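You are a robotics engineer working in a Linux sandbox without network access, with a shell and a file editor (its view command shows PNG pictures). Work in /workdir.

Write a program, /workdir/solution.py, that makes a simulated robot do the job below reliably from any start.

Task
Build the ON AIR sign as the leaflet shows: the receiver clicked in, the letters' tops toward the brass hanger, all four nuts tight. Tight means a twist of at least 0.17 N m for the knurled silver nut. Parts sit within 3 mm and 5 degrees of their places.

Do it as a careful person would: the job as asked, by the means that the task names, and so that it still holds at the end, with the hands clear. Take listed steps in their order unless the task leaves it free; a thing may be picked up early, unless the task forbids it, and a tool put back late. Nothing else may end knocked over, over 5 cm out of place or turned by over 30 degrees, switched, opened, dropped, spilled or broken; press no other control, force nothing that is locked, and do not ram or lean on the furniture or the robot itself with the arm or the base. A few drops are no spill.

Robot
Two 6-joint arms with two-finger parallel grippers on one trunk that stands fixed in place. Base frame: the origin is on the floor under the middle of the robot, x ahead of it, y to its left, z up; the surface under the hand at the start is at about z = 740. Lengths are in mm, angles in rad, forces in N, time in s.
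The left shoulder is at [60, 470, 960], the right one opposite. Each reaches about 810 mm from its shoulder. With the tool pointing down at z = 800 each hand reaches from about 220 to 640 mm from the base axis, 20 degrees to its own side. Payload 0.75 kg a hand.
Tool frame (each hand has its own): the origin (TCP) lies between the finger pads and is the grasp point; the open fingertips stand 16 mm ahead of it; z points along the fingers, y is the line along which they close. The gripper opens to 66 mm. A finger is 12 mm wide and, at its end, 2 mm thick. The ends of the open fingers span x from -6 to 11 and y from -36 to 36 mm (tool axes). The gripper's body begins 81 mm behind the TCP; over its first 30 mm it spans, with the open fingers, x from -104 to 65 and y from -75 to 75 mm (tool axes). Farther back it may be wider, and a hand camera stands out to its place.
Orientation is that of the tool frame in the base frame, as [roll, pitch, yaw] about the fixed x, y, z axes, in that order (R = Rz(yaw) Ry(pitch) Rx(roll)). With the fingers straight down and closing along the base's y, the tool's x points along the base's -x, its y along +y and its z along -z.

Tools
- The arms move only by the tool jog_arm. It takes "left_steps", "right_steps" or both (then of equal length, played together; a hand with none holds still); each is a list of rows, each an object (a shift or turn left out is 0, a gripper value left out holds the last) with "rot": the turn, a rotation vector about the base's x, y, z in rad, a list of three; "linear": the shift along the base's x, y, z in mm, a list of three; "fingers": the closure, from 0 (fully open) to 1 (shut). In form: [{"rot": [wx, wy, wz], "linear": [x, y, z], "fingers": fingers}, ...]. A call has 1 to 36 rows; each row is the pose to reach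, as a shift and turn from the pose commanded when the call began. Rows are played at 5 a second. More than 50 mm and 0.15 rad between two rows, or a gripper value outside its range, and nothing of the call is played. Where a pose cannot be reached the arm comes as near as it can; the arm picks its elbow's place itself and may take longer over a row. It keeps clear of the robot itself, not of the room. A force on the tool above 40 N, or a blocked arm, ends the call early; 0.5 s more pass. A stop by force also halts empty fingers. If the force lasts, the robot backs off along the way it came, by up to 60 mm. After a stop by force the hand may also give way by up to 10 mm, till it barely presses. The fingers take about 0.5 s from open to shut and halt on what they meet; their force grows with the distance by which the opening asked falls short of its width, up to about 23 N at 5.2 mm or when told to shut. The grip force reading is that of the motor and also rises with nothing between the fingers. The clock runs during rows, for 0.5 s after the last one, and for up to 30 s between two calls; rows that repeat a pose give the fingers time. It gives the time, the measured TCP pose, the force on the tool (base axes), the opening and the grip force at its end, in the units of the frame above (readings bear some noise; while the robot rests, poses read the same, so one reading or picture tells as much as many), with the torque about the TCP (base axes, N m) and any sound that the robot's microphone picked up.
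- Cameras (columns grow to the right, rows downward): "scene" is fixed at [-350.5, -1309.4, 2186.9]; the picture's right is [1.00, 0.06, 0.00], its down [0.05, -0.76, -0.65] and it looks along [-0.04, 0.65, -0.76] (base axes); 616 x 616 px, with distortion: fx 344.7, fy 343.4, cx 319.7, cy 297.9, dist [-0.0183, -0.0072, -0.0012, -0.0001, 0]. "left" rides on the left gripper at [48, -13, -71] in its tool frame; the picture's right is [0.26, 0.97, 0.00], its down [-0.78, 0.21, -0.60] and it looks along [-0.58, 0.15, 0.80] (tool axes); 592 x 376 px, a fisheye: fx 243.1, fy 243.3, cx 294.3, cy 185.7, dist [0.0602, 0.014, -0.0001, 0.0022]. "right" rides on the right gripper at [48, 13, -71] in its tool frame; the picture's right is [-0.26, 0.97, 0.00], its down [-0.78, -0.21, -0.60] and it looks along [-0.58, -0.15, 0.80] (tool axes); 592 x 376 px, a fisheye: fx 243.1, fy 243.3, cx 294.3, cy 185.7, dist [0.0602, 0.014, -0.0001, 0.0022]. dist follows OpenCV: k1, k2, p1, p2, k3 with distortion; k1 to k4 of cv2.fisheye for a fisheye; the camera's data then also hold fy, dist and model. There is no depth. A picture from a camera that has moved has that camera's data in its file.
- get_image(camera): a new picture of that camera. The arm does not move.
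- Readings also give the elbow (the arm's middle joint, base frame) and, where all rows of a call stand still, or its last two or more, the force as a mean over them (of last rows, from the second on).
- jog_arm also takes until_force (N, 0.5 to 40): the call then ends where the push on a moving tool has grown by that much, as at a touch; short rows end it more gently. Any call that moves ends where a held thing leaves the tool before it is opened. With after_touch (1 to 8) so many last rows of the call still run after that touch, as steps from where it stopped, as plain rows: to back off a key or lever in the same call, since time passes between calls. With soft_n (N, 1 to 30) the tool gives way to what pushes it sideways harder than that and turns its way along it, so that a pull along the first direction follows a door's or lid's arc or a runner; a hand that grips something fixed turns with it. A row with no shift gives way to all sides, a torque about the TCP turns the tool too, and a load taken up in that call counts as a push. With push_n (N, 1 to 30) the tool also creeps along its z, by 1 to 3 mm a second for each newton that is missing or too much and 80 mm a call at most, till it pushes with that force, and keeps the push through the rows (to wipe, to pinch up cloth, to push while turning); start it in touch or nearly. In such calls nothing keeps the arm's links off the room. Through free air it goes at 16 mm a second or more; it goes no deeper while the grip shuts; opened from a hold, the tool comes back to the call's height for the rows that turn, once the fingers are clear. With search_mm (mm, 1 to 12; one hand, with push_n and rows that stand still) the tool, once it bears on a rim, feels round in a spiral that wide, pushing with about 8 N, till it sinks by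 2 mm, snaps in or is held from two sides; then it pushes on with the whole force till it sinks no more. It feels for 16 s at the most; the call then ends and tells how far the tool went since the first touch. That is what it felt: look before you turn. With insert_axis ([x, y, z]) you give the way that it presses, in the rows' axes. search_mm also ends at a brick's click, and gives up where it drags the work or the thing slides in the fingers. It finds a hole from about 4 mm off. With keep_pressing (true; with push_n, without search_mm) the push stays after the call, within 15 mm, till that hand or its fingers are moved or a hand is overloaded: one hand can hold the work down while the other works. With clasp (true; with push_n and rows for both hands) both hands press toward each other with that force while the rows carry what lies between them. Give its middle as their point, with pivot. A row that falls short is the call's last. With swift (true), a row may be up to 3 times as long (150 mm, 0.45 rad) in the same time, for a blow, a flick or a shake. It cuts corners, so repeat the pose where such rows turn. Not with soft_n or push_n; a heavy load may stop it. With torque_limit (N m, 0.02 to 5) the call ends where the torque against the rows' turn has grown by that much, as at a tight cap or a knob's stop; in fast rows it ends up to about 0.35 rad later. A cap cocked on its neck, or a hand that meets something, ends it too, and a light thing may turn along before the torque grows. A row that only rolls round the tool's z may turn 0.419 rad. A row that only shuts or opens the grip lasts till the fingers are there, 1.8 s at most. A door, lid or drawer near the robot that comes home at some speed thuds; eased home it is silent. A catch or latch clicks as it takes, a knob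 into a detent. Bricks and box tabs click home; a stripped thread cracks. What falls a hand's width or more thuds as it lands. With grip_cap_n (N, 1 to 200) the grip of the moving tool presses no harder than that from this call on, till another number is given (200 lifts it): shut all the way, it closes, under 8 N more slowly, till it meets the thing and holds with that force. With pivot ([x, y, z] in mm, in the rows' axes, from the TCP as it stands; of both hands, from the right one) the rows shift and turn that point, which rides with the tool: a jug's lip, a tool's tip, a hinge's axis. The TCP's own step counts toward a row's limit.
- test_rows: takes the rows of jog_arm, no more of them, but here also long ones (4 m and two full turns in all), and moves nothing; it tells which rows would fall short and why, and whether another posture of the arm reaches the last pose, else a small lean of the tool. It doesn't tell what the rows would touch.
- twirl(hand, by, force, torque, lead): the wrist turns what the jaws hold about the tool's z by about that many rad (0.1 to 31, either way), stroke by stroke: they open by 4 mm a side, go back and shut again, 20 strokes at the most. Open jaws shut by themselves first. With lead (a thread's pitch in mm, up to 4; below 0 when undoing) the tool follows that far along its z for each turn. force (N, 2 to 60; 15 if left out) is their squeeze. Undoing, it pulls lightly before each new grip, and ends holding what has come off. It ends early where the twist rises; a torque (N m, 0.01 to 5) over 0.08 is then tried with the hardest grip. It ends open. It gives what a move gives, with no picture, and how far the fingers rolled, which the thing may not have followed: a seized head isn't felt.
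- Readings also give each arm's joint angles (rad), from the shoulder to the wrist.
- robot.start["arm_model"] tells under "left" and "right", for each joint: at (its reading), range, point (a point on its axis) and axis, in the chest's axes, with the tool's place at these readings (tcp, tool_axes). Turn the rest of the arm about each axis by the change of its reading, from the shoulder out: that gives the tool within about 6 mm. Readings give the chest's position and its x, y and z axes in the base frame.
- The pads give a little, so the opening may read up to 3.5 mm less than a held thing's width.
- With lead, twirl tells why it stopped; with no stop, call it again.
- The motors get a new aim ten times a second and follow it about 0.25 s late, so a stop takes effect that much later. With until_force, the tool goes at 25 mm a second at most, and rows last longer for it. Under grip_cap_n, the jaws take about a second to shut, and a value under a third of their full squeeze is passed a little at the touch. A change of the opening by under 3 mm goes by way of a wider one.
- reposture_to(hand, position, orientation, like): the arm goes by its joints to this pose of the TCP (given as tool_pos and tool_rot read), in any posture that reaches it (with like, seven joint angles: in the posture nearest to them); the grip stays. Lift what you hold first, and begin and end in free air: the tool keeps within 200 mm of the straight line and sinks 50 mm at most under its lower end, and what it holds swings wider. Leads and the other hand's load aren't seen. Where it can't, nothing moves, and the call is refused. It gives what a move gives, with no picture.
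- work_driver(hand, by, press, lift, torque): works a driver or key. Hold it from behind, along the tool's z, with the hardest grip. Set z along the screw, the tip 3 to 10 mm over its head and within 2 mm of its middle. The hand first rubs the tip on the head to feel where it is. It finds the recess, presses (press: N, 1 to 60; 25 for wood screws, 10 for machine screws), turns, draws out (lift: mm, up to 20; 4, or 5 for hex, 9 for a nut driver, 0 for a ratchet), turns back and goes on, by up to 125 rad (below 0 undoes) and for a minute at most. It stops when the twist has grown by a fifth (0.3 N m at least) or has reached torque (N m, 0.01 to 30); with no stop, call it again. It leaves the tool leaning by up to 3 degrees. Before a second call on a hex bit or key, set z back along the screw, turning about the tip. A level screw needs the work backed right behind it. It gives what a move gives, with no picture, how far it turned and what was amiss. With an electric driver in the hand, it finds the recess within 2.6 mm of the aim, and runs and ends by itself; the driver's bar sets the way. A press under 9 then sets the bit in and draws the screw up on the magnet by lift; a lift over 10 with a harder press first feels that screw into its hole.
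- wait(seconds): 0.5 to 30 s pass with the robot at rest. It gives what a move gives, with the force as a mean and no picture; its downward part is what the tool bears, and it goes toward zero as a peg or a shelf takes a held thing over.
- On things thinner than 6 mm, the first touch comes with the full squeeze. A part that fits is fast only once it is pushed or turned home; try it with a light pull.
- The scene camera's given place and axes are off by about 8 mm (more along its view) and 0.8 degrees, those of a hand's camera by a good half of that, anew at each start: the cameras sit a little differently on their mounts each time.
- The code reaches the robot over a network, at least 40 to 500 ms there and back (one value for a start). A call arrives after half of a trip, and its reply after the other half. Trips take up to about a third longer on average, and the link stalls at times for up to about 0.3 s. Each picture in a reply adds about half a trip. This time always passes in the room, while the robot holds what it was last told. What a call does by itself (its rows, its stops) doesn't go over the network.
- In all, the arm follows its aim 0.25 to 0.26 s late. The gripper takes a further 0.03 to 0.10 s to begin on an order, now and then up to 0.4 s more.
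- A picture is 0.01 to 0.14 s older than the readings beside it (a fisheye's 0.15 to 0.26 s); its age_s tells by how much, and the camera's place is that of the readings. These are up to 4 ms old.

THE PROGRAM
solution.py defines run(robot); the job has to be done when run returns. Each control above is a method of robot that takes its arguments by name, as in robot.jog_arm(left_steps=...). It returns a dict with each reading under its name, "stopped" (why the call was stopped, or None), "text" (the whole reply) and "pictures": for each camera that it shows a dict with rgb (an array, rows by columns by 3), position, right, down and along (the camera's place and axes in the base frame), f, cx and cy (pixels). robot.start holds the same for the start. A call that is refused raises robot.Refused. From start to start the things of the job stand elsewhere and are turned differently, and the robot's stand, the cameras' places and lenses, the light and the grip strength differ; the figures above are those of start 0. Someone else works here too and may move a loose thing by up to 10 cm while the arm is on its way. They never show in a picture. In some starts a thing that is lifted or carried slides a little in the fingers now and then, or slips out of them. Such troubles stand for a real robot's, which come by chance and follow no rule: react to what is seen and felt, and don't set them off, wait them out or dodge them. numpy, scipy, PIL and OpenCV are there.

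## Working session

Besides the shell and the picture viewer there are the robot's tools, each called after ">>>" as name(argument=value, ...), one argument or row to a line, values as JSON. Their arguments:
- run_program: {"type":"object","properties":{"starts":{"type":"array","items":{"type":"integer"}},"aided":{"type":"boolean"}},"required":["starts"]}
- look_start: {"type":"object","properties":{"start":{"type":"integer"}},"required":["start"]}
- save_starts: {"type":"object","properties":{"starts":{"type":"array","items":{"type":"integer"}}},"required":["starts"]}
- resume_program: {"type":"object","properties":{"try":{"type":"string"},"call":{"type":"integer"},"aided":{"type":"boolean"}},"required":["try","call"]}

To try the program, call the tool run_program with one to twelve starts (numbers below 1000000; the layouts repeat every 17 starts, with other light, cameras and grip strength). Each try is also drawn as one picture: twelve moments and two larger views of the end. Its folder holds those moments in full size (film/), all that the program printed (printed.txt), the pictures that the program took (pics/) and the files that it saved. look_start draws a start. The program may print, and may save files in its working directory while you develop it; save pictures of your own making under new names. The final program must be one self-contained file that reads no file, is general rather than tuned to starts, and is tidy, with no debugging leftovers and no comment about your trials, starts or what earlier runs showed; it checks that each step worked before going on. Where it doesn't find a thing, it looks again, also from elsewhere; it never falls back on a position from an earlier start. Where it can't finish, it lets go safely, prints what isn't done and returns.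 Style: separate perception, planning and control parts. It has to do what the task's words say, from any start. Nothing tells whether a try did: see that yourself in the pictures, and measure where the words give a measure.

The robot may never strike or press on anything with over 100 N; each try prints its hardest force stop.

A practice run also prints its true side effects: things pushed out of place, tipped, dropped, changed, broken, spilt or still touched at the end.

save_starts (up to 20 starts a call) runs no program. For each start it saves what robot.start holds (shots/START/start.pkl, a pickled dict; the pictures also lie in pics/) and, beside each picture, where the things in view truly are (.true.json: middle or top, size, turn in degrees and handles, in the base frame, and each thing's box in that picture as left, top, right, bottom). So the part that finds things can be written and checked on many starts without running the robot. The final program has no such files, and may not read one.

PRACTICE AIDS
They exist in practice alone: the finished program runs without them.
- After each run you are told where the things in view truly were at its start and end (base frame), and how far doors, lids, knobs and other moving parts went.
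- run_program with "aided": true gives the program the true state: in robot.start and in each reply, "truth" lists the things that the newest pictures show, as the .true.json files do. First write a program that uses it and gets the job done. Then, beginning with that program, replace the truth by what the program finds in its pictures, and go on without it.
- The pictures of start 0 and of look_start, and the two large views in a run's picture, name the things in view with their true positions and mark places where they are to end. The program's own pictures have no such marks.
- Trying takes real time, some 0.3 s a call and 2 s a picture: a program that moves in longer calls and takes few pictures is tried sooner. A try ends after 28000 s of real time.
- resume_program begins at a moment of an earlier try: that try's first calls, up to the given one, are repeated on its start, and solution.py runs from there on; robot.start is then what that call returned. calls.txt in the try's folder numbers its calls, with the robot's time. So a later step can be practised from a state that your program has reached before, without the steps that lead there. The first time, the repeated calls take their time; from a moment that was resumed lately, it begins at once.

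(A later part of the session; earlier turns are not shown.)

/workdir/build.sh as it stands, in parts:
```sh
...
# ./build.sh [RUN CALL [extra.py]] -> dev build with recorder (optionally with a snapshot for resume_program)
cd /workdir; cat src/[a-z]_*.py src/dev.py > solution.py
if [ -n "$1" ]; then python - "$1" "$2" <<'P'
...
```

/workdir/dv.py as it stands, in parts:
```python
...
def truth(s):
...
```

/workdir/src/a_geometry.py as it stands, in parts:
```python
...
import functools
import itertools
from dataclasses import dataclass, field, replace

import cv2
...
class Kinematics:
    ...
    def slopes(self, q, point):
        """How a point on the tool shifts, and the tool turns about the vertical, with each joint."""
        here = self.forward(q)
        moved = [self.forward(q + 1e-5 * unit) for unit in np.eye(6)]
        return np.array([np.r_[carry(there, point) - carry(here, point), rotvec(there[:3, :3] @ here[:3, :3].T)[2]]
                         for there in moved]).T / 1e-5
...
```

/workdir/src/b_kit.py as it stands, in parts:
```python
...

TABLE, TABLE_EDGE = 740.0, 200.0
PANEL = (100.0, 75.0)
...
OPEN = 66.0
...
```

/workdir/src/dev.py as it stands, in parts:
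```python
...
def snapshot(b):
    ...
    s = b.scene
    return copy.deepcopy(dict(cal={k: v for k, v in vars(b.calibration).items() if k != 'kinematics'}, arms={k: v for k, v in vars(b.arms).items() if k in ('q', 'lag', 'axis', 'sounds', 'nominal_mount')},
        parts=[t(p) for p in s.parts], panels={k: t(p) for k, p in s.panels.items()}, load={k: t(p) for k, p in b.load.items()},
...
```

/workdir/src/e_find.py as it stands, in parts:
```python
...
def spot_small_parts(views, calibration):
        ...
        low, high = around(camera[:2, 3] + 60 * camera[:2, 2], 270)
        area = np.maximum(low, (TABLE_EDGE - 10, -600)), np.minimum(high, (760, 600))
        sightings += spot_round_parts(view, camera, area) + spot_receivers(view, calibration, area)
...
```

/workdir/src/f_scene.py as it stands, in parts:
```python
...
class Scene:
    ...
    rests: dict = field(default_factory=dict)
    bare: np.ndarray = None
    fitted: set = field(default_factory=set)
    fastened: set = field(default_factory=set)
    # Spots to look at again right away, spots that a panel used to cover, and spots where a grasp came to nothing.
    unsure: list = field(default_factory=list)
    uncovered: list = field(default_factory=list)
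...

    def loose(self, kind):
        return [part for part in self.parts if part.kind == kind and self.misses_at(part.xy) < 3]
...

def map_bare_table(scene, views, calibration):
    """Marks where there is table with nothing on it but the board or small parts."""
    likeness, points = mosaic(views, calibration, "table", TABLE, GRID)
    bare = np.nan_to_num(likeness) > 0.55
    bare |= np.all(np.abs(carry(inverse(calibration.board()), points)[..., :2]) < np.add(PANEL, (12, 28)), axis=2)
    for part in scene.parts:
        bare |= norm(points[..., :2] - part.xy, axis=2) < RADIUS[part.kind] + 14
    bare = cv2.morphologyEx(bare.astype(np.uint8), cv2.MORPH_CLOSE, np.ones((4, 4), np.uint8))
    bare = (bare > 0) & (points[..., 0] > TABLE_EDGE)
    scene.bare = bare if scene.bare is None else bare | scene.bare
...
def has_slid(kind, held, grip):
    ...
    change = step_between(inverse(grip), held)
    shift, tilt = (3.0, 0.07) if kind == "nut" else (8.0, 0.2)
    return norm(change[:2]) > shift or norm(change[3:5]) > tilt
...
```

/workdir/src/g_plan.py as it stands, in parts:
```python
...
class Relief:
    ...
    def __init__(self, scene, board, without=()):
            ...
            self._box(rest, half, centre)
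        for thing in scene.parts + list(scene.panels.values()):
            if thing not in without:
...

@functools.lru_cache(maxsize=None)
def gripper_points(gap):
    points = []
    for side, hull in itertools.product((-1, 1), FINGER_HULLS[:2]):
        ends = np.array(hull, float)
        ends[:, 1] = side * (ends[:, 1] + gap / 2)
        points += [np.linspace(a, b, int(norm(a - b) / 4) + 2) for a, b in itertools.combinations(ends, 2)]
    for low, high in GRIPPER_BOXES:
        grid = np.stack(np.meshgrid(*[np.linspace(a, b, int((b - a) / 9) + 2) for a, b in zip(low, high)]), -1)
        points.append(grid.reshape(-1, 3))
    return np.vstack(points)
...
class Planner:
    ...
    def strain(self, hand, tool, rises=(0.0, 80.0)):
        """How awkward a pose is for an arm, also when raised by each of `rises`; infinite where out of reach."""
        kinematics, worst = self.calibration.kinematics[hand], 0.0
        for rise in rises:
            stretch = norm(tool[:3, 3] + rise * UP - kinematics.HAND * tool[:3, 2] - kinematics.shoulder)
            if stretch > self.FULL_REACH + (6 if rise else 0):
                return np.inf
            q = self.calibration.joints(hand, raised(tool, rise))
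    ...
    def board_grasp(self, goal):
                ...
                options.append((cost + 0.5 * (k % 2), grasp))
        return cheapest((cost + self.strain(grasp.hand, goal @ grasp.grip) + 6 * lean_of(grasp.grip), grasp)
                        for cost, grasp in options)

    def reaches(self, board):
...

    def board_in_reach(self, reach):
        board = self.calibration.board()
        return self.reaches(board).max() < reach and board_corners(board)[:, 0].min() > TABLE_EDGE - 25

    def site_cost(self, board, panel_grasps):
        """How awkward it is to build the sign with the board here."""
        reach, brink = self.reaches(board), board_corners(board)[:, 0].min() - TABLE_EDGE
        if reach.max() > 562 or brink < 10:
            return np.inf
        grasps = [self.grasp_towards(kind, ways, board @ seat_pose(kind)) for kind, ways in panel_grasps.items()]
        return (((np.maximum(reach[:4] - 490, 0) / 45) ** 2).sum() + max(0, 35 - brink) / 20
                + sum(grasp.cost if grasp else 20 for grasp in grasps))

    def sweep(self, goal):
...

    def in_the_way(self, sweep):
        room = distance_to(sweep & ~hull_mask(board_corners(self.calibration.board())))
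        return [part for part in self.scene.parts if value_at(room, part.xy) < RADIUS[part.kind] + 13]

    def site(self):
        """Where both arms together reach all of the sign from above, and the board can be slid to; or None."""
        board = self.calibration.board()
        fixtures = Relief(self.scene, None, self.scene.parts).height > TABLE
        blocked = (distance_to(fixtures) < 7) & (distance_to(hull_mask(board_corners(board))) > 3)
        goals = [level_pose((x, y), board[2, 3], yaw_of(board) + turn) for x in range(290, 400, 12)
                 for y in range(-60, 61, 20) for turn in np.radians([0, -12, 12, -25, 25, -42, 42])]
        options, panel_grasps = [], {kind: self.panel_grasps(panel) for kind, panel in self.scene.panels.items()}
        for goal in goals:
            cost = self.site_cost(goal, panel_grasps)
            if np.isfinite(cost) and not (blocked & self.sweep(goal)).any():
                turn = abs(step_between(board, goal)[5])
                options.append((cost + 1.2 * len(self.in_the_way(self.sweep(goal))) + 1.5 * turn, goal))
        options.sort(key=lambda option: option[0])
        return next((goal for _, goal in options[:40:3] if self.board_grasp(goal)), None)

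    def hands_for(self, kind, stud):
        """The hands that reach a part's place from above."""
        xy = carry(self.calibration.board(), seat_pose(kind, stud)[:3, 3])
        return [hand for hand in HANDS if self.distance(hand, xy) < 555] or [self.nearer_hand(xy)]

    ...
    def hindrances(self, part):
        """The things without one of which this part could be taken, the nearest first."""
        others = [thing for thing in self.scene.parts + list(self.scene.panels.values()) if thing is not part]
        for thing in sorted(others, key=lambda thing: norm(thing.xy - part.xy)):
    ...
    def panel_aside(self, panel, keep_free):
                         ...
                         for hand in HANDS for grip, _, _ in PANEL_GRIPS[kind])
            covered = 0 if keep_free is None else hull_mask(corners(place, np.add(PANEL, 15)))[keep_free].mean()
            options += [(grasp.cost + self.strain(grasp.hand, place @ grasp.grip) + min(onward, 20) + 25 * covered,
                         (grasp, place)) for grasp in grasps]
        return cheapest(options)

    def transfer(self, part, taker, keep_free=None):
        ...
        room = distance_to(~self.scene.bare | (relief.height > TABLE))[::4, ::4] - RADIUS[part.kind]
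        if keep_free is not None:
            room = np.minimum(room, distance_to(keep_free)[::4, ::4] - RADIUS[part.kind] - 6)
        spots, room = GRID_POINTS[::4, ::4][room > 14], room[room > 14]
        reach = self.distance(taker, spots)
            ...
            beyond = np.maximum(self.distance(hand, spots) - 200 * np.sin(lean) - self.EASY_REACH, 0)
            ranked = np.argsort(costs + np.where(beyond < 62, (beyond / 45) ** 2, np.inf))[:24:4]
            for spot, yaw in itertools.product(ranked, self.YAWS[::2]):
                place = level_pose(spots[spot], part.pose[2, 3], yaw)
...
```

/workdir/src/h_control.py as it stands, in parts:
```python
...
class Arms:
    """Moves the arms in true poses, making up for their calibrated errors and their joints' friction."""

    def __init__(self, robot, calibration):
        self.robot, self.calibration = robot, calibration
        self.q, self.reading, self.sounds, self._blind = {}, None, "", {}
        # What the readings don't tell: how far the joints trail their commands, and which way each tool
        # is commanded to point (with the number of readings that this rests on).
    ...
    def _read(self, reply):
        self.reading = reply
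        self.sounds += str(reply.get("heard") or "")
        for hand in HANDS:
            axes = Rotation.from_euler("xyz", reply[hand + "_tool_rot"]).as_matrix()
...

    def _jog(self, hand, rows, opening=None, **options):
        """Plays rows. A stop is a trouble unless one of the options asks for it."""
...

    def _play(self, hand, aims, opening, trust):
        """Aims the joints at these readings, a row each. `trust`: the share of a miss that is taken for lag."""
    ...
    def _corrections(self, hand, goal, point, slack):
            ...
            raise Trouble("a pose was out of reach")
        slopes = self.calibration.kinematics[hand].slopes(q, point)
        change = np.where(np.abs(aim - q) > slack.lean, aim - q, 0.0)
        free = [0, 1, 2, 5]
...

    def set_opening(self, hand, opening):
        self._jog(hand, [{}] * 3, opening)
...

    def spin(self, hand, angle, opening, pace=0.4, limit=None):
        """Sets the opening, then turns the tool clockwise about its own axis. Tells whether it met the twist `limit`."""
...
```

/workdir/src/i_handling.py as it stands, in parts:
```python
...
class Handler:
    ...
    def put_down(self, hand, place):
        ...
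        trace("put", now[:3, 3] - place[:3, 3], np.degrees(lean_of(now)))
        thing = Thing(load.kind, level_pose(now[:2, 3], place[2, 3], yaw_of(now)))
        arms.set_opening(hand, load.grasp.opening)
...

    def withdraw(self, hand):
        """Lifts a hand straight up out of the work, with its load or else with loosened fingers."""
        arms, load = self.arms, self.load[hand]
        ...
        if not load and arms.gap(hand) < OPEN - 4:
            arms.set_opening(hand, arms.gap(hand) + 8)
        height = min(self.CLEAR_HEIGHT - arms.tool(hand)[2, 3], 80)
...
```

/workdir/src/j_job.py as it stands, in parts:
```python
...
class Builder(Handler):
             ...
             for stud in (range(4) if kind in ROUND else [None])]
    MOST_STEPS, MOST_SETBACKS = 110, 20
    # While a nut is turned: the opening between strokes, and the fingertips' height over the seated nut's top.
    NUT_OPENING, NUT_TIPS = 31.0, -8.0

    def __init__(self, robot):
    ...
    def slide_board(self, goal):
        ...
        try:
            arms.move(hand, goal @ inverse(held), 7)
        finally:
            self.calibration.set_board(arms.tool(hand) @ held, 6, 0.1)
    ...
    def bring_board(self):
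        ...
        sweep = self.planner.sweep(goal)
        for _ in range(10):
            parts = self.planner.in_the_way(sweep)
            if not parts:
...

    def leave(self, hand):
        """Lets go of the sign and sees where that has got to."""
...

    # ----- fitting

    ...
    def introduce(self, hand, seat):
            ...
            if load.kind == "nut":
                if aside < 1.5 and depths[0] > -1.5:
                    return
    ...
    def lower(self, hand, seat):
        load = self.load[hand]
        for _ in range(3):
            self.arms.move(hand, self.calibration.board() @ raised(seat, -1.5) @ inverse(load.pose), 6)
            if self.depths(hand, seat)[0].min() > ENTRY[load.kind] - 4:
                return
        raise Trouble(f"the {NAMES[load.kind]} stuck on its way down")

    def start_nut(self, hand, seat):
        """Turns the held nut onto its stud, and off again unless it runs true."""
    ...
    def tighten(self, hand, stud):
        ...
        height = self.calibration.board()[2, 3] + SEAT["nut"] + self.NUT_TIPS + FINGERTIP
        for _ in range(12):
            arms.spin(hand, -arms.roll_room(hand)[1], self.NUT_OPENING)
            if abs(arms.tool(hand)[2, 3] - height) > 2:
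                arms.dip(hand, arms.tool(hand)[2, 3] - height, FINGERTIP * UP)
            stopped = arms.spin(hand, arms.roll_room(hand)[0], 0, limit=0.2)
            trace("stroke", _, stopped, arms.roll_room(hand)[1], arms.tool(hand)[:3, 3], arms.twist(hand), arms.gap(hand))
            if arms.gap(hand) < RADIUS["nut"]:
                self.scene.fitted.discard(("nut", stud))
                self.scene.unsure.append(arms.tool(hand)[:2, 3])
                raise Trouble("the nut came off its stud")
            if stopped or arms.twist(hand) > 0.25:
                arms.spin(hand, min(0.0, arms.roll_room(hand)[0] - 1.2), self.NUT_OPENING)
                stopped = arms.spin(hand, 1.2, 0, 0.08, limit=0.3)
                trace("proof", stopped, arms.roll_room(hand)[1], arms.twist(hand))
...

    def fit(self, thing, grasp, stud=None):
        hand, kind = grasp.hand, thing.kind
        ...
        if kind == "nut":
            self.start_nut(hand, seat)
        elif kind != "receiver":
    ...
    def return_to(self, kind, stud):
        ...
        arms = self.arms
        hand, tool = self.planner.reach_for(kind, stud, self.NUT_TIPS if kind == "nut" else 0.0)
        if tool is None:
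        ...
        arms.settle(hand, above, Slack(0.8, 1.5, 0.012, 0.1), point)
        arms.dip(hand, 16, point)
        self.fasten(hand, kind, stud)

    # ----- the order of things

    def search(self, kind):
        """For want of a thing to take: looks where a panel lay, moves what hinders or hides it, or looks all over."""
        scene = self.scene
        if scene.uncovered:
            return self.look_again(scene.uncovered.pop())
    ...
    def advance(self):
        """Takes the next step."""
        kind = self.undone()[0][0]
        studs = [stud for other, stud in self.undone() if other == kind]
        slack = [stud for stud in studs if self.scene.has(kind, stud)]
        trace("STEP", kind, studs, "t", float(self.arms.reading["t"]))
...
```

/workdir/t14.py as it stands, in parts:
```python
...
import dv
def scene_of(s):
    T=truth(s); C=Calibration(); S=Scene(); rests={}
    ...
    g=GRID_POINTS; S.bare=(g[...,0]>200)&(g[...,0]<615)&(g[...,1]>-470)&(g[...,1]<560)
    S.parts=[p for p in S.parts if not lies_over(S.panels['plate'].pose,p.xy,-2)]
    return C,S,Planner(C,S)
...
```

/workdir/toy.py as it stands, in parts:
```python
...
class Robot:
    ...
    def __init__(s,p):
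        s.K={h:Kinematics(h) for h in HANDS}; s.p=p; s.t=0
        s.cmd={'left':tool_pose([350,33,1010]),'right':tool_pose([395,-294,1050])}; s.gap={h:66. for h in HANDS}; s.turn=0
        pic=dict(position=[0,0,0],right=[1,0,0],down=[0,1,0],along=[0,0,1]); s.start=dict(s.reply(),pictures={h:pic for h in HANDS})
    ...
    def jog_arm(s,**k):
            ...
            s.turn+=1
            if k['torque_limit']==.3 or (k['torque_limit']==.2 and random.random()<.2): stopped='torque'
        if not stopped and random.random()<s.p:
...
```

View /workdir/tmp/a.png

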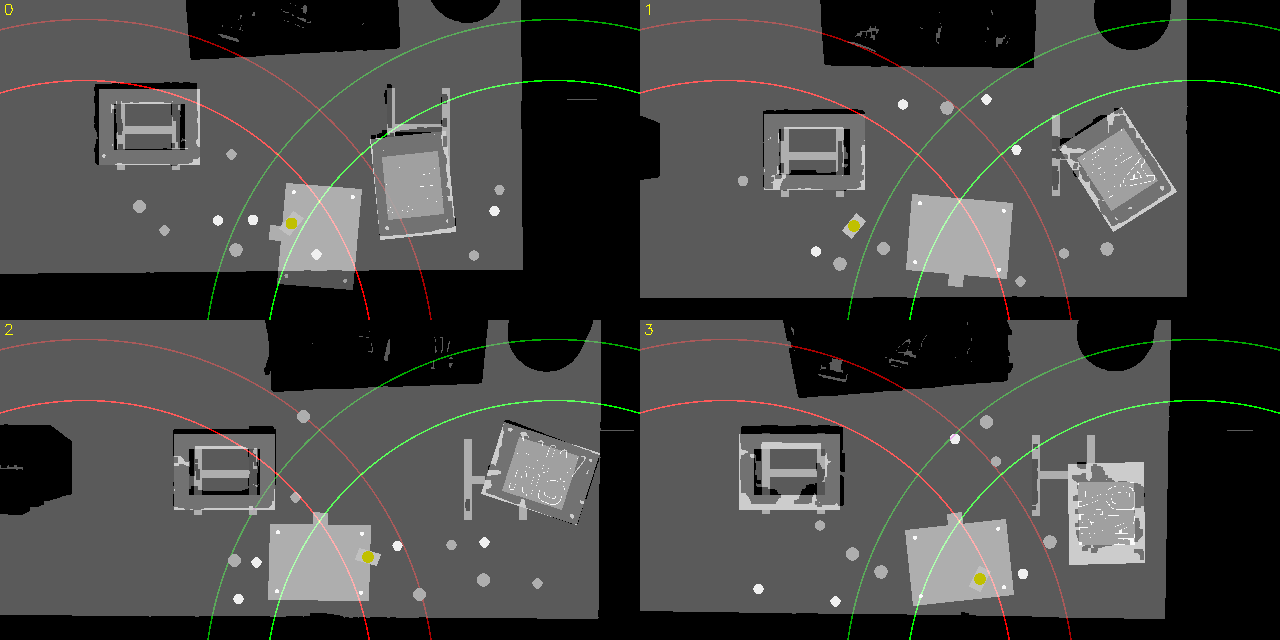

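```bash
cd /workdir && cp -r src old/src_011 && python - <<'E'
import re
def sub(f,a,b,n=1):
    s=open(f).read(); assert s.count(a)>=1,(f,a); assert n is None or s.count(a)==n,(f,a,s.count(a)); open(f,'w').write(s.replace(a,b))
# ---- geometry
sub('src/a_geometry.py','''        """How a point on the tool shifts, and the tool turns about the vertical, with each joint."""''','''        """How a point on the tool shifts, and the tool turns, with each joint."""''')
sub('src/a_geometry.py','rotvec(there[:3, :3] @ here[:3, :3].T)[2]]','rotvec(there[:3, :3] @ here[:3, :3].T)]')
# ---- kit
sub('src/b_kit.py','TABLE, TABLE_EDGE = 740.0, 200.0','''TABLE = 740.0
# The robot's stand: no table lies nearer than its front, and fingers keep out from under its top.
STAND_FRONT, STAND_TOP = 185.0, 851.0''')
sub('src/e_find.py','(TABLE_EDGE - 10, -600)','(STAND_FRONT, -600)')
# ---- scene
sub('src/f_scene.py','''    bare: np.ndarray = None
''','''    bare: np.ndarray = None
    edge: float = None
''')
sub('src/f_scene.py','''    fastened: set = field(default_factory=set)
''','''    fastened: set = field(default_factory=set)
    nut_turns: dict = field(default_factory=dict)
''')
sub('src/f_scene.py','''    bare = np.nan_to_num(likeness) > 0.55
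''','''    bare = np.nan_to_num(likeness) > 0.55
    if scene.edge is None:
        scene.edge = near_edge(bare, points)
''')
sub('src/f_scene.py','(points[..., 0] > TABLE_EDGE)','(points[..., 0] > scene.edge)')
sub('src/f_scene.py','''def map_bare_table(''','''def near_edge(wood, points):
    """Where the table begins, seen from the robot."""
    solid = np.lib.stride_tricks.sliding_window_view(wood[np.abs(points[:, 0, 1]) < 350], 5, axis=1).all(axis=2)
    return float(np.median(points[0, solid.argmax(axis=1), 0]))


def map_bare_table(''')
sub('src/f_scene.py','(3.0, 0.07) if kind','(3.5, 0.07) if kind')
# ---- plan
sub('src/g_plan.py','''@functools.lru_cache(maxsize=None)
def gripper_points(gap):
    points = []
    for side, hull in itertools.product((-1, 1), FINGER_HULLS[:2]):
        ends = np.array(hull, float)
        ends[:, 1] = side * (ends[:, 1] + gap / 2)
        points += [np.linspace(a, b, int(norm(a - b) / 4) + 2) for a, b in itertools.combinations(ends, 2)]
''','''@functools.lru_cache(maxsize=None)
def finger_corners(gap):
    return [(np.array(hull, float) + (0, gap / 2, 0)) * (1, side, 1) for side in (-1, 1) for hull in FINGER_HULLS[:2]]


@functools.lru_cache(maxsize=None)
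def gripper_points(gap):
    points = [np.linspace(a, b, int(norm(a - b) / 4) + 2)
              for hull in finger_corners(gap) for a, b in itertools.combinations(hull, 2)]
''')
sub('src/g_plan.py','''        kinematics, worst = self.calibration.kinematics[hand], 0.0
        for rise in rises:''','''        kinematics, worst = self.calibration.kinematics[hand], 0.0
        fingers = carry(tool, np.vstack(finger_corners(50)))
        if np.any((fingers[:, 0] < STAND_FRONT) & (fingers[:, 2] < STAND_TOP)):
            return np.inf
        for rise in rises:''')
sub('src/g_plan.py','''        return cheapest((cost + self.strain(grasp.hand, goal @ grasp.grip) + 6 * lean_of(grasp.grip), grasp)
                        for cost, grasp in options)
''','''        way = [blend(board, goal, share) for share in np.linspace(0.15, 1, 7)]
        return cheapest((cost + max(self.strain(grasp.hand, a @ grasp.grip) for a in way) + 6 * lean_of(grasp.grip), grasp)
                        for cost, grasp in options if np.isfinite(cost))
''')
sub('src/g_plan.py','''    def board_in_reach(self, reach):
        board = self.calibration.board()
        return self.reaches(board).max() < reach and board_corners(board)[:, 0].min() > TABLE_EDGE - 25

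    def site_cost(self, board, panel_grasps):
        """How awkward it is to build the sign with the board here."""
        reach, brink = self.reaches(board), board_corners(board)[:, 0].min() - TABLE_EDGE
        if reach.max() > 562 or brink < 10:
            return np.inf
        grasps = [self.grasp_towards(kind, ways, board @ seat_pose(kind)) for kind, ways in panel_grasps.items()]
        return (((np.maximum(reach[:4] - 490, 0) / 45) ** 2).sum() + max(0, 35 - brink) / 20
                + sum(grasp.cost if grasp else 20 for grasp in grasps))
''','''    def brink(self, board):
        """How far the board lies from the table's near edge; its hanger may stand over."""
        return corners(board, PANEL)[:, 0].min() - self.scene.edge

    def board_in_reach(self, reach):
        board = self.calibration.board()
        return self.reaches(board).max() < reach and self.brink(board) > -10

    def site_cost(self, board, panel_grasps):
        """How awkward it is to build the sign with the board here."""
        reach, brink = self.reaches(board), self.brink(board)
        if reach.max() > 562 or brink < 0:
            return np.inf
        grasps = [self.grasp_towards(kind, ways, board @ seat_pose(kind)) for kind, ways in panel_grasps.items()]
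        socket = carry(board, seat_pose("receiver")[:3, 3])
        handovers = sum(self.distance(self.nearer_hand(part.xy), socket) > 565 for part in self.scene.loose("receiver"))
        return (((np.maximum(reach[:4] - 490, 0) / 45) ** 2).sum() + max(0, 30 - brink) / 12 + handovers
                + sum(grasp.cost if grasp else 20 for grasp in grasps))
''')
sub('src/g_plan.py','''        goals = [level_pose((x, y), board[2, 3], yaw_of(board) + turn) for x in range(290, 400, 12)
                 for y in range(-60, 61, 20) for turn in np.radians([0, -12, 12, -25, 25, -42, 42])]
''','''        goals = [level_pose((x, y), board[2, 3], yaw_of(board) + turn) for x in range(290, 400, 12)
                 for y in range(-60, 61, 20) for turn in np.radians(np.arange(-90, 91, 15))]
''')
sub('src/g_plan.py','''        return next((goal for _, goal in options[:40:3] if self.board_grasp(goal)), None)''','''        return next((goal for _, goal in options[:90:3] if self.board_grasp(goal)), None)''')
sub('src/g_plan.py','if self.distance(hand, xy) < 555]','if self.distance(hand, xy) < 578]')
sub('src/g_plan.py','''        if keep_free is not None:
            room = np.minimum(room, distance_to(keep_free)[::4, ::4] - RADIUS[part.kind] - 6)
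''','''        if keep_free is None:
            room *= self.distance(taker, GRID_POINTS[::4, ::4]) < max(self.distance(taker, part.xy) - 30, 540)
        else:
            room = np.minimum(room, distance_to(keep_free)[::4, ::4] - RADIUS[part.kind] - 6)
''')
# ---- control
sub('src/h_control.py','''    """Moves the arms in true poses, making up for their calibrated errors and their joints' friction."""
''','''    """Moves the arms in true poses, making up for their calibrated errors and their joints' friction."""

    # How far each joint gives way to a load, in rad for each N m.
    GIVE = np.array([0.012, 0.0045, 0.0033, 0.014, 0.008, 0.0])
''')
sub('src/h_control.py','''        self.q, self.reading, self.sounds, self._blind = {}, None, "", {}
''','''        self.q, self.reading, self.clicked, self._blind = {}, None, False, {}
''')
sub('src/h_control.py','''        self.sounds += str(reply.get("heard") or "")
''','''        for sound in re.findall("snap|pop", str(reply.get("heard"))):
            self.clicked = sound == "snap"
''')
sub('src/a_geometry.py','import itertools\n','import itertools\nimport re\n')
s=open('src/h_control.py').read(); a=s.index('    def _jog('); b=s.index('    def _play(')
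s=s[:a]+'''    def _felt_lag(self, hand):
        """How far the joints trail their commands, going by the load on the motors."""
        load = np.r_[np.divide(self.reading[hand + "_wrist_force"], 1000), self.reading[hand + "_moment"]]
        return -self.GIVE * (load @ self.calibration.kinematics[hand].slopes(self.q[hand], np.zeros(3)))

    def _jog(self, hand, rows, opening=None, **options):
        """Plays rows. Tells whether they ended early as one of the options asks; any other early end is a trouble."""
        if opening is not None:
            rows = [dict(row, fingers=float(np.clip(1 - opening / OPEN, 0, 1))) for row in rows]
        before, lag, (axis, count) = self.q[hand], self.lag[hand], self.axis[hand]
        try:
            reply = self._read(self.robot.jog_arm(**{hand + "_steps": rows}, **options))
        except self.robot.Refused as refusal:
            raise Trouble(f"a move was refused: {refusal}") from refusal
        q, stop, short = self.q[hand], reply["stopped"], "out of reach" in reply["text"]
        if stop or short or "push_n" in options:
            self.lag[hand] = np.zeros(6) if stop else self._felt_lag(hand)
            self.axis[hand] = self._commanded(hand, q, self.lag[hand])[:3, 2], 1
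        else:
            self.lag[hand] = np.clip(lag + before - q, np.minimum(lag, 0), np.maximum(lag, 0))
            axis = count * rot(rows[-1].get("rot", np.zeros(3))) @ axis + self._commanded(hand, q)[:3, 2]
            self.axis[hand] = axis / norm(axis), count + 1
        trace_jog(self, hand, options, reply)
        if short:
            raise Trouble(f"the {hand} arm fell short of a pose")
        if stop and "push_n" not in options and not ("torque_limit" in options and "torque grew" in stop):
            raise Trouble(f"the {hand} arm {stop.split(';')[0].split(' (the')[0]}")
        return bool(stop)

'''+s[b:]
open('src/h_control.py','w').write(s)
sub('src/h_control.py','''        slopes = self.calibration.kinematics[hand].slopes(q, point)
''','''        slopes = self.calibration.kinematics[hand].slopes(q, point)[[0, 1, 2, 5]]
''')
sub('src/h_control.py','''    def set_opening(''','''    def creep(self, hand, height):
        """Brings the tool to this height by the shoulder joint alone, adding to its command till the friction gives."""
        for _ in range(7):
            miss = height - self.tool(hand)[2, 3]
            if abs(miss) < 1.1:
                return
            change = np.clip(1.3 * miss, -3, 3) / self.calibration.kinematics[hand].slopes(self.q[hand], np.zeros(3))[2, 1]
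            self._play(hand, [self.q[hand] + self.lag[hand] + change * np.eye(6)[1]] * 2, None, 1.0)
            trace("creep", miss, height - self.tool(hand)[2, 3])

    def relax(self, hand):
        """Stops pushing on what the tool touches."""
        self.lag[hand] = self._felt_lag(hand)
        self._through(hand, [self.q[hand]])

    def set_opening(''')
s=open('src/h_control.py').read(); a=s.index('    def spin(')
s=s[:a]+'''    def spin(self, hand, angle, opening, pace, limit):
        """Sets the opening, then turns the tool clockwise about its own axis. Tells whether it met the twist `limit`."""
        turns = np.linspace(0, angle, int(abs(angle) / pace) + 2)[1:]
        rows = [{}] * 2 + [{"rot": (wrapped(turn) * self.axis[hand][0]).tolist()} for turn in turns]
        return self._jog(hand, rows, opening, torque_limit=limit)


'''
open('src/h_control.py','w').write(s)
# ---- handling
sub('src/i_handling.py','''        thing = Thing(load.kind, level_pose(now''','''        if now[2, 3] > place[2, 3] + 5:
            raise Trouble(f"the {NAMES[load.kind]} met something as it was put down")
        thing = Thing(load.kind, level_pose(now''')
sub('src/i_handling.py','''    def withdraw(self, hand):
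        """Lifts a hand straight up out of the work, with its load or else with loosened fingers."""''','''    def withdraw(self, hand, room=8.0):
        """Lifts a hand straight up out of the work, with its load or else with the fingers opened by `room`."""''')
sub('src/i_handling.py','arms.set_opening(hand, arms.gap(hand) + 8)','arms.set_opening(hand, arms.gap(hand) + room)')
sub('src/dev.py',"'sounds'","'clicked'")
E
grep -n "TABLE_EDGE\|\.twist\|sounds" src/*.py
```

```text
src/j_job.py:137:            trace("stroke", _, stopped, arms.roll_room(hand)[1], arms.tool(hand)[:3, 3], arms.twist(hand), arms.gap(hand))
src/j_job.py:142:            if stopped or arms.twist(hand) > 0.25:
src/j_job.py:145:                trace("proof", stopped, arms.roll_room(hand)[1], arms.twist(hand))
src/j_job.py:146:                if stopped or arms.twist(hand) > 0.27:
src/j_job.py:152:            if "snap" not in self.arms.sounds:
src/j_job.py:154:        if "snap" not in self.arms.sounds:
```

```bash
cd /workdir && cat > sub.py <<'E'
def sub(f,a,b,n=1):
    f='src/'+f; s=open(f).read(); assert s.count(a)==n,(f,a,s.count(a)); open(f,'w').write(s.replace(a,b))
def between(f,a,b,new):
    f='src/'+f; s=open(f).read(); i=s.index(a); j=s.index(b,i); open(f,'w').write(s[:i]+new+s[j:])
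E
python - <<'E'
from sub import *
sub('g_plan.py','''        return corners(board, PANEL)[:, 0].min() - self.scene.edge
''','''        return min(corners(board, PANEL)[:, 0].min() - self.scene.edge, board_corners(board)[:, 0].min() - STAND_FRONT)
''')
sub('j_job.py','''    # While a nut is turned: the opening between strokes, and the fingertips' height over the seated nut's top.
    NUT_OPENING, NUT_TIPS = 31.0, -8.0
''','''    # Turning a nut: the opening between strokes, and the fingertips' depth under the seated nut's top,
    # where open fingers pass the letters and where they grip firmly.
    NUT_OPENING, SHALLOW, DEEP = 31.0, 3.5, 6.5
    # The turn that a nut runs freely, the least turn that makes it tight, and the twist that it has to withstand.
    FREE_RUN, TIGHT_RUN, TWIST = 35.6, 37.6, 0.18
''')
sub('j_job.py','''            arms.move(hand, goal @ inverse(held), 7)
''','''            for _ in range(3):
                if norm(step_between(arms.tool(hand) @ held, goal)[:2]) > 6:
                    arms.move(hand, goal @ inverse(held), 7)
''')
between('j_job.py','    def leave(','    # ----- fitting','''    def leave(self, hand, room=8.0):
        """Lets go of the sign and sees where that has got to."""
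        self.arms.relax(hand)
        self.withdraw(hand, room)
        self.arms.set_opening(hand, OPEN)
        self.sight(hand, insist=True)

''')
sub('j_job.py','if aside < 1.5 and depths[0] > -1.5:','if aside < 1.4 + 0.4 * np.clip(depths[0], 0, 3) and depths[0] > -1.5:')
between('j_job.py','    def start_nut(','    def fit(','''    def start_nut(self, hand, seat, stud):
        """Turns the held nut onto its stud, and off again unless it runs true."""
        arms, room = self.arms, self.arms.roll_room(hand)[0]
        bound = arms.spin(hand, room, 0, 0.25, 0.15)
        depths, aside = self.depths(hand, seat)
        ahead, back = arms.roll_room(hand)
        if bound or aside > 2.8 or depths[0] > 5:
            arms.spin(hand, -min(room - ahead + 1, back), 0, 0.25, 0.3)
            raise Trouble("the nut did not take on its stud")
        self.scene.nut_turns[stud] = room - ahead

    def nut_height(self, depth):
        """The tool's height with the fingertips this deep under a seated nut's top."""
        return self.calibration.board()[2, 3] + SEAT["nut"] - depth + FINGERTIP

    def stroke(self, hand, stud, slow):
        """Winds the open fingers back round the nut, grips it and turns it. Tells whether it withstood the twist."""
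        arms, turns = self.arms, self.scene.nut_turns
        arms.set_opening(hand, self.NUT_OPENING)
        arms.creep(hand, self.nut_height(self.SHALLOW))
        if arms.spin(hand, -arms.roll_room(hand)[1], self.NUT_OPENING, 0.4, 0.2):
            raise Trouble("the open fingers met something")
        room = arms.roll_room(hand)[0]
        angle, pace = (3.6, 0.11) if slow else (min(room, self.FREE_RUN - turns[stud]), 0.4)
        if slow:
            arms.creep(hand, self.nut_height(self.DEEP))
        try:
            withstood = arms.spin(hand, angle, 0, pace, self.TWIST)
        finally:
            turns[stud] += room - arms.roll_room(hand)[0]
            trace("stroke", stud, slow, turns[stud], arms.tool(hand)[:3, 3], arms.gap(hand))
        if arms.gap(hand) < RADIUS["nut"] and not (slow and withstood):
            raise Trouble("the fingers slipped off the nut")
        return withstood

    def tighten(self, hand, stud):
        """Runs a nut down, then turns it slowly till it withstands the twist; twice over if that comes early."""
        turns, withstood = self.scene.nut_turns, False
        for _ in range(14):
            again, slow = withstood, withstood or turns[stud] > self.FREE_RUN - 0.4
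            withstood = self.stroke(hand, stud, slow)
            if withstood and (again or turns[stud] > self.TIGHT_RUN):
                return
        raise Trouble("the nut would not get tight")

    def click_in(self, hand):
        for force in (14, 19):
            if not self.arms.clicked:
                self.arms.press(hand, force)
        if not self.arms.clicked:
            raise Trouble("the receiver did not click")

    def fasten(self, hand, kind, stud):
        if kind == "receiver":
            self.click_in(hand)
        elif kind == "nut":
            self.tighten(hand, stud)
        self.scene.fastened.add((kind, stud))
        self.leave(hand, 20.0 if kind == "receiver" else 8.0)
        trace_seated(self, hand, kind, stud)

''')
sub('j_job.py','self.start_nut(hand, seat)','self.start_nut(hand, seat, stud)')
sub('j_job.py','''reach_for(kind, stud, self.NUT_TIPS if kind == "nut" else 0.0)''','''reach_for(kind, stud, -self.DEEP if kind == "nut" else 0.0)''')
sub('j_job.py','''        arms.dip(hand, 16, point)
        self.fasten''','''        arms.dip(hand, 16, point)
        if kind == "nut":
            arms.creep(hand, self.nut_height(self.DEEP))
            arms.set_opening(hand, 0)
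            if arms.gap(hand) < RADIUS["nut"]:
                self.scene.fitted.discard((kind, stud))
                self.scene.unsure.append(arms.tool(hand)[:2, 3])
                raise Trouble("the nut was no longer on its stud")
        self.fasten''')
sub('j_job.py','''        """Takes the next step."""
''','''        """Takes the next step."""
        if not self.arms.clicked and not self.scene.has("plate"):
            self.scene.fastened.discard(("receiver", None))
''')
sub('j_job.py','MOST_STEPS, MOST_SETBACKS = 110, 20','MOST_STEPS, MOST_SETBACKS = 90, 14')
E
./build.sh
python - <<'E'
import re
s=open('/workdir/t14.py').read()
s=s.replace("    S.parts=[p for","    S.edge=205.\n    if s%17 in BARE:\n        b,S.edge,r=BARE[s%17]; S.bare=b&(g[...,0]>S.edge); S.rests=dict(r)\n    S.parts=[p for").replace("def scene_of(s):","BARE=pickle.load(open('/workdir/tmp/bare.pkl','rb'))\ndef scene_of(s):")
open('/workdir/t14.py','w').write(s)
s=open('/workdir/toy.py').read()
s=s.replace("('parts','panels','rests','bare')","('parts','panels','rests','bare','edge')")
s=s.replace("if k['torque_limit']==.3 or (k['torque_limit']==.2 and random.random()<.2): stopped='torque'","if k['torque_limit']==.18 and len(rows)>30 and random.random()<.8: stopped='the torque grew'")
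s=s.replace("for h in HANDS}; s.turn=0","for h in HANDS}; s.turn=0")
open('/workdir/toy.py','w').write(s)
E
cat > t23.py <<'E'
from t14 import *
for s in eval(sys.argv[1]):
    C,S,P=scene_of(s); t0=time.time(); b=C.board(); g=P.site(); t1=time.time()-t0
    if g is None: print(s,'NO SITE'); continue
    gr=P.board_grasp(g); n=len(P.in_the_way(P.sweep(g))); C.set_board(g,1,.01); o=[]
    for k,p in S.panels.items():
        r=P.panel_grasp(p); o.append('%s %s l%.2f c%.1f'%(k,r.hand[0],lean_of(r.grip),r.cost) if r else k+' NONE')
    print(s,'%.1fs'%t1,'edge',S.edge,g[:2,3],'yaw %d turn %d'%(np.degrees(yaw_of(g)),np.degrees(step_between(b,g)[5])),'move %d'%norm(g[:2,3]-b[:2,3]),'brink %d'%P.brink(g),P.reaches(g).round(),gr.hand[0],'l%.2f'%lean_of(gr.grip),'way',n,o,flush=True)
E
python t23.py "range(0,17,2)" > tmp/o1 & python t23.py "range(1,17,2)" > tmp/o2; wait; sort -n tmp/o1 tmp/o2
```

```text
0 1.9s edge 204.0 [314.   0.] yaw -91 turn 0 move 186 brink 33 [495. 499. 432. 433. 526.] r l0.00 way 4 ['frame l l0.00 c0.1', 'plate r l0.00 c0.5']
1 0.5s edge 258.0 [374. -20.] yaw 100 turn -29 move 144 brink 24 [482. 448. 540. 534. 562.] r l0.58 way 3 ['frame l l0.00 c1.3', 'plate r l0.00 c1.5']
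2 1.4s edge 208.0 [314.   0.] yaw -90 turn 0 move 136 brink 31 [497. 497. 432. 432. 526.] r l0.00 way 4 ['frame l l0.00 c0.1', 'plate r l0.00 c0.3']
3 2.1s edge 204.0 [314.   0.] yaw 85 turn 0 move 158 brink 26 [432. 434. 488. 506. 542.] l l0.45 way 1 ['frame l l0.00 c0.1', 'plate r l0.00 c0.7']
4 NO SITE
5 0.7s edge 248.0 [362.   0.] yaw -98 turn 0 move 111 brink 25 [515. 543. 457. 458. 547.] l l0.15 way 3 ['frame l l0.00 c0.2', 'plate r l0.00 c1.4']
6 1.9s edge 202.0 [350. -20.] yaw -83 turn 0 move 60 brink 61 [518. 523. 469. 433. 524.] r l0.00 way 2 ['frame l l0.00 c0.7', 'plate r l0.00 c0.5']
7 0.5s edge 250.0 [350.  40.] yaw 89 turn -89 move 212 brink 23 [416. 485. 549. 493. 529.] l l0.00 way 3 ['frame l l0.00 c0.2', 'plate r l0.20 c5.3']
8 0.6s edge 256.0 [362.   0.] yaw -91 turn 75 move 181 brink 27 [525. 532. 456. 456. 549.] r l0.30 way 6 ['frame l l0.00 c0.2', 'plate r l0.00 c1.1']
9 0.6s edge 258.0 [350. -20.] yaw -88 turn 90 move 127 brink 13 [509. 532. 468. 433. 525.] l l0.30 way 2 ['frame l l0.00 c0.6', 'plate r l0.00 c0.4']
10 2.0s edge 208.0 [314.   0.] yaw -84 turn 0 move 129 brink 20 [507. 487. 435. 432. 524.] l l0.00 way 2 ['frame l l0.00 c0.1', 'plate r l0.00 c0.6']
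11 1.4s edge 210.0 [314. -20.] yaw -90 turn 0 move 128 brink 29 [482. 513. 450. 415. 508.] r l0.15 way 4 ['frame l l0.00 c0.2', 'plate r l0.00 c0.4']
12 0.7s edge 256.0 [362.   0.] yaw -89 turn 89 move 137 brink 29 [530. 527. 456. 456. 549.] l l0.30 way 3 ['frame l l0.00 c0.3', 'plate r l0.00 c1.2']
13 2.3s edge 202.0 [314.   0.] yaw -89 turn 0 move 107 brink 35 [499. 495. 433. 432. 526.] r l0.15 way 2 ['frame l l0.00 c0.1', 'plate r l0.00 c0.6']
14 1.9s edge 205.0 [314.   0.] yaw -89 turn 0 move 95 brink 32 [499. 495. 433. 432. 526.] l l0.15 way 1 ['frame l l0.00 c0.1', 'plate r l0.00 c0.5']
15 0.5s edge 256.0 [362. -20.] yaw -92 turn -89 move 199 brink 27 [511. 547. 473. 439. 533.] r l0.30 way 5 ['frame l l0.00 c0.6', 'plate r l0.00 c0.7']
16 1.6s edge 205.0 [314.   0.] yaw 89 turn 0 move 193 brink 29 [432. 433. 495. 499. 543.] l l0.30 way 6 ['frame l l0.00 c0.1', 'plate r l0.00 c0.6']
```

```bash
cd /workdir && python - <<'E'
from sub import *
between('g_plan.py','    def in_the_way(','    def hands_for(','''    def in_the_way(self, sweep):
        """The loose things that the board would meet."""
        room = distance_to(sweep & ~hull_mask(board_corners(self.calibration.board())))
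        return ([part for part in self.scene.parts if value_at(room, part.xy) < RADIUS[part.kind] + 13]
                + [panel for panel in self.scene.panels.values() if value_at(room, load_points(panel)).min() < 8])

    def site(self):
        """Where both arms together reach all of the sign from above, and the board can be slid to; or None."""
        board = self.calibration.board()
        rests = Relief(self.scene, None, self.scene.things()).height > TABLE
        blocked = (distance_to(rests) < 7) & (distance_to(hull_mask(board_corners(board))) > 3)
        goals = [level_pose((x, y), board[2, 3], yaw_of(board) + turn) for x in range(290, 400, 12)
                 for y in range(-60, 61, 20) for turn in np.radians(np.arange(-90, 91, 15))]
        options, panel_grasps = [], {kind: self.panel_grasps(panel) for kind, panel in self.scene.panels.items()}
        for goal in goals:
            cost = self.site_cost(goal, panel_grasps)
            if np.isfinite(cost) and not (blocked & self.sweep(goal)).any():
                clearing = sum(6 if thing.kind in PANELS else 1.2 for thing in self.in_the_way(self.sweep(goal)))
                options.append((cost + clearing + 1.5 * abs(step_between(board, goal)[5]), goal))
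        options.sort(key=lambda option: option[0])
        return next((goal for _, goal in options[:90:3] if self.board_grasp(goal)), None)

''')
sub('g_plan.py','for thing in scene.parts + list(scene.panels.values()):','for thing in scene.things():')
sub('g_plan.py','[thing for thing in self.scene.parts + list(self.scene.panels.values()) if thing is not part]','[thing for thing in self.scene.things() if thing is not part]')
sub('g_plan.py','''            covered = 0 if keep_free is None else hull_mask(corners(place, np.add(PANEL, 15)))[keep_free].mean()
            options += [(grasp.cost + self.strain(grasp.hand, place @ grasp.grip) + min(onward, 20) + 25 * covered,
                         (grasp, place)) for grasp in grasps]
''','''            covered = 0 if keep_free is None else hull_mask(corners(place, np.add(PANEL, 15)))[keep_free].mean()
            cost = min(onward, 20) + 25 * covered + 8 * (covered > 0)
            options += [(cost + grasp.cost + self.strain(grasp.hand, place @ grasp.grip), (grasp, place)) for grasp in grasps]
''')
sub('f_scene.py','''    def loose(self''','''    def things(self):
        return self.parts + list(self.panels.values())

    def loose(self''')
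between('j_job.py','        for _ in range(10):\n            parts = self','    def leave(','''        for _ in range(12):
            things = self.planner.in_the_way(sweep)
            if not things:
                self.slide_board(goal)
                self.sited = True
                return
            if not any(self.shift(thing, sweep) for thing in things):
                break
            if self.scene.uncovered:
                self.look_again(self.scene.uncovered.pop())
        raise Trouble("the way for the back board can't be cleared")

''')
E
./build.sh; python t23.py "[4,7,1]"; (python toy.py "range(0,17,2)" 0 > tmp/o1 2>&1 & python toy.py "range(1,17,2)" 0 > tmp/o2 2>&1; wait; sort -n tmp/o1 tmp/o2 | cut -c1-250)
```

```text
4 0.8s edge 256.0 [350.   0.] yaw -95 turn -89 move 192 brink 10 [512. 529. 450. 451. 542.] r l0.58 way 6 ['frame l l0.00 c0.2', 'plate r l0.00 c1.0']
7 0.7s edge 250.0 [350.  40.] yaw 89 turn -89 move 212 brink 23 [416. 485. 549. 493. 529.] l l0.00 way 3 ['frame l l0.00 c0.2', 'plate r l0.20 c5.3']
1 0.6s edge 258.0 [374. -20.] yaw 100 turn -29 move 144 brink 24 [482. 448. 540. 534. 562.] r l0.58 way 3 ['frame l l0.00 c1.3', 'plate r l0.00 c1.5']
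0 undone 0 {'the receiver did not click': 1}  t 1164 cpu 10
1 undone 0 {'the receiver did not click': 1}  t 1111 cpu 8
2 undone 0 {}  t 1107 cpu 10
3 undone 0 {}  t 1141 cpu 10
4 undone 0 {}  t 1178 cpu 11
5 undone 0 {}  t 1094 cpu 9
6 undone 0 {'the receiver did not click': 1}  t 1129 cpu 9
7 undone 0 {}  t 1126 cpu 8
8 undone 0 {'the receiver did not click': 1}  t 1303 cpu 12
9 undone 0 {}  t 1237 cpu 10
10 undone 0 {}  t 1262 cpu 12
11 undone 0 {}  t 1173 cpu 10
12 undone 0 {'the receiver did not click': 1}  t 1169 cpu 9
13 undone 0 {}  t 1093 cpu 10
14 undone 0 {}  t 1076 cpu 9
15 undone 0 {}  t 1163 cpu 9
16 undone 6 {}  t 2863 cpu 86
```

```bash
cd /workdir && python toy.py "[16]" 0 STEP,TAKE,SLIDE 2>&1 | cut -c1-120 | sed -n '20,75p'; python - <<'E'
import sys; sys.path.insert(0,'/workdir')
from t14 import *
for k,c,y in truth(16): print(k,c.round(),round(np.degrees(y)),end='; ')
E
```

```text
STEP frame [None] t 461.7999999999998
TAKE frame left [545. 290.] lean 0.0 cost 0.12163989682506841
STEP short [0, 1, 2, 3] t 498.5999999999998
TAKE short left [415. 228.] lean 0.0 cost 0.00044164821193498724
STEP short [1, 2, 3] t 534.9999999999995
TAKE short right [ 270.2 -154.7] lean 0.0 cost 0.00032753781056851344
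STEP short [2, 3] t 578.1999999999994
TAKE short left [609. 149.] lean 0.45000000000000007 cost 0.4575826577627168
STEP short [2, 3] t 613.1999999999994
TAKE short right [430.72 -54.55] lean 0.0 cost 1.0062204896913327
STEP short [3] t 651.199999999999
STEP short [3] t 664.3999999999991
TAKE plate right [ 453. -338.] lean 0.0 cost 0.011603793507840344
STEP short [3] t 696.9999999999991
STEP short [3] t 705.9999999999991
TAKE plate right [498.29 -91.42] lean 0.0 cost 1.9477703437627965
STEP short [3] t 742.1999999999989
STEP short [3] t 750.9999999999989
STEP short [3] t 820.1999999999987
TAKE plate right [ 346.4 -331.8] lean 0.0 cost 0.008261937384097974
STEP short [3] t 851.9999999999985
STEP short [3] t 866.1999999999985
TAKE plate right [ 577.97 -275.78] lean 0.0 cost 0.5448371570810631
STEP short [3] t 893.7999999999984
STEP short [3] t 902.9999999999984
STEP short [3] t 972.7999999999982
TAKE plate right [ 346.36 -331.71] lean 0.0 cost 0.009553840516209687
STEP short [3] t 999.3999999999982
STEP short [3] t 1007.9999999999982
TAKE plate right [ 577.98 -275.77] lean 0.0 cost 0.5449477083361023
STEP short [3] t 1035.7999999999981
STEP short [3] t 1044.9999999999982
STEP short [3] t 1115.199999999998
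TAKE plate right [ 346.36 -331.71] lean 0.0 cost 0.009553839649934373
STEP short [3] t 1141.999999999998
STEP short [3] t 1150.5999999999979
TAKE plate right [ 577.98 -275.77] lean 0.0 cost 0.5449446020596228
STEP short [3] t 1178.3999999999978
STEP short [3] t 1187.5999999999979
STEP short [3] t 1257.1999999999975
TAKE plate right [ 346.36 -331.71] lean 0.0 cost 0.009553839634711634
STEP short [3] t 1283.9999999999975
STEP short [3] t 1292.5999999999974
TAKE plate right [ 577.98 -275.77] lean 0.0 cost 0.5449484634279945
STEP short [3] t 1320.1999999999973
STEP short [3] t 1329.3999999999974
STEP short [3] t 1399.3999999999971
TAKE plate right [ 346.36 -331.71] lean 0.0 cost 0.009553839647511669
STEP short [3] t 1426.199999999997
STEP short [3] t 1434.799999999997
TAKE plate right [ 577.98 -275.77] lean 0.0 cost 0.544946058375943
STEP short [3] t 1462.599999999997
STEP short [3] t 1471.799999999997
STEP short [3] t 1541.5999999999967
TAKE plate right [ 346.36 -331.71] lean 0.0 cost 0.009553839639409532
STEP short [3] t 1568.3999999999967
board [494.  72. 774.] 89; frame [545. 290. 757.] -90; plate [ 453. -338.  759.] 86; long [374. 232. 752.] 131; short [609. 149. 747.] 39; long [462. -69. 752.] 163; short [ 679. -188.  747.] 179; long [346. -16. 752.] 5; short [415. 228. 747.] 9; long [335.  40. 752.] 54; short [332. -77. 747.] -120; receiver [331.  97. 748.] -90; nut [324. 234. 747.] -44; nut [295. -18. 747.] -161; nut [423. 363. 747.] 135; nut [ 326. -145.  747.] 87; 
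```

```bash
cd /workdir && python - <<'E'
import sys; sys.path.insert(0,'/workdir')
from t14 import *
C,S,P=scene_of(16); C.set_board(P.site(),1,.01)
p=[p for p in S.parts if p.xy[0]>670][0]; R=P.relief(p)
for l in P.LEANS:
    g=P.part_grasp('right',p,l,R); print(l,g and (g.cost,g.opening))
S.parts=[p]
print(P.transfer(p,'left'))
print(S.bare[cells(p.xy)[1],cells(p.xy)[0]])
E
python toy.py "[16]" 0 STEP,TAKE,SLIDE 2>&1 | cut -c1-120 | sed -n '1,19p'
```

```text
0.0 None
0.15 None
0.3 None
0.45 None
0.58 (np.float64(1.2498343919451536), 36.6)
0.68 (np.float64(0.5730120740060963), 36.6)
0.76 (np.float64(1.1641636175061048), 36.6)
(Grasp(hand='right', grip=array([[ 0.67,  0.52, -0.54,  3.72],
       [ 0.4 , -0.86, -0.32,  2.24],
       [-0.63,  0.  , -0.78,  7.37],
       [ 0.  ,  0.  ,  0.  ,  1.  ]]), width=18.6, opening=36.6, cost=np.float64(0.5730120740060963)), array([[ -1.,  -0.,   0., 272.],
       [  0.,  -1.,   0., 160.],
       [  0.,   0.,   1., 754.],
       [  0.,   0.,   0.,   1.]]))
False
STEP receiver [None] t 0.0
STEP receiver [None] t 71.99999999999999
TAKE long right [462. -69.] lean 0.15000000000000327 cost 0.3177781170025163
TAKE long right [346. -16.] lean 0.0 cost 0.33130987017016134
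TAKE long left [335.  40.] lean 1.4901161193847656e-08 cost 0.0001664996130462393
TAKE short right [332. -77.] lean 0.0 cost 0.0005299245811082745
TAKE receiver left [331.  97.] lean 0.0 cost 0.0312644656288604
TAKE nut right [295. -18.] lean 0.0 cost 0.00015580944346072994
SLIDE left [314.   0. 754.] 0.30000000000000165 51.2
STEP receiver [None] t 271.00000000000006
TAKE receiver left [348.83 305.8 ] lean 0.0 cost 3.495362983251531e-06
STEP long [0, 1, 2, 3] t 307.59999999999997
TAKE long left [270.17 170.6 ] lean 0.0 cost 0.0006175228935921747
STEP long [1, 2, 3] t 343.3999999999999
TAKE long right [ 382.16 -153.81] lean 0.0 cost 6.916701374295833e-06
STEP long [2, 3] t 387.9999999999999
TAKE long right [ 438.27 -137.55] lean 2.580956827951785e-08 cost 0.0003283333961962983
STEP long [3] t 424.39999999999986
TAKE long left [374. 232.] lean 0.0 cost 0.0012339010281160671
```

```bash
cd /workdir && python - <<'E'
from sub import *
sub('g_plan.py','''            ranked = np.argsort(costs + np.where(beyond < 62, (beyond / 45) ** 2, np.inf))[:24:4]
            for spot, yaw in itertools.product(ranked, self.YAWS[::2]):''','''            ranked = np.argsort(costs + np.where(beyond < 62, (beyond / 45) ** 2, np.inf))
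            for spot, yaw in itertools.product(ranked[[k * k for k in range(14) if k * k < len(ranked)]], self.YAWS[::2]):''')
E
./build.sh; (python toy.py "range(0,17,2)" 0 > tmp/o1 2>&1 & python toy.py "range(1,17,2)" 0.003 > tmp/o2 2>&1; wait; sort -n tmp/o1 tmp/o2 | cut -c1-330)
```

```text
0 undone 0 {'the receiver did not click': 1}  t 1164 cpu 11
1 undone 0 {'the right arm force': 1, 'the left arm force': 1, 'the knurled nut was no longer in its place': 1}  t 1160 cpu 9
2 undone 0 {}  t 1107 cpu 10
3 undone 0 {'the back board was no longer in its place': 1, 'the left arm force': 2}  t 1202 cpu 10
4 undone 0 {}  t 1178 cpu 12
5 undone 0 {'the left arm force': 2, 'the right arm left the tool': 1}  t 1203 cpu 12
6 undone 0 {'the receiver did not click': 1}  t 1129 cpu 10
7 undone 0 {'the right arm left the tool': 1, 'the knurled nut was no longer in its place': 1}  t 1213 cpu 10
8 undone 0 {'the receiver did not click': 1}  t 1315 cpu 15
9 undone 1 {"the knurled nut didn't stay where it was put": 1, 'the receiver did not click': 2, 'no knurled nut was found': 10, 'the left arm force': 1}  t 1990 cpu 22
10 undone 0 {}  t 1254 cpu 14
11 undone 0 {'the left arm force': 1, 'the receiver did not click': 1}  t 1222 cpu 16
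12 undone 0 {'the receiver did not click': 1}  t 1170 cpu 11
13 undone 0 {'the right arm force': 2}  t 1150 cpu 12
14 undone 0 {}  t 1076 cpu 10
15 undone 0 {}  t 1164 cpu 12
16 undone 0 {}  t 1207 cpu 16
```

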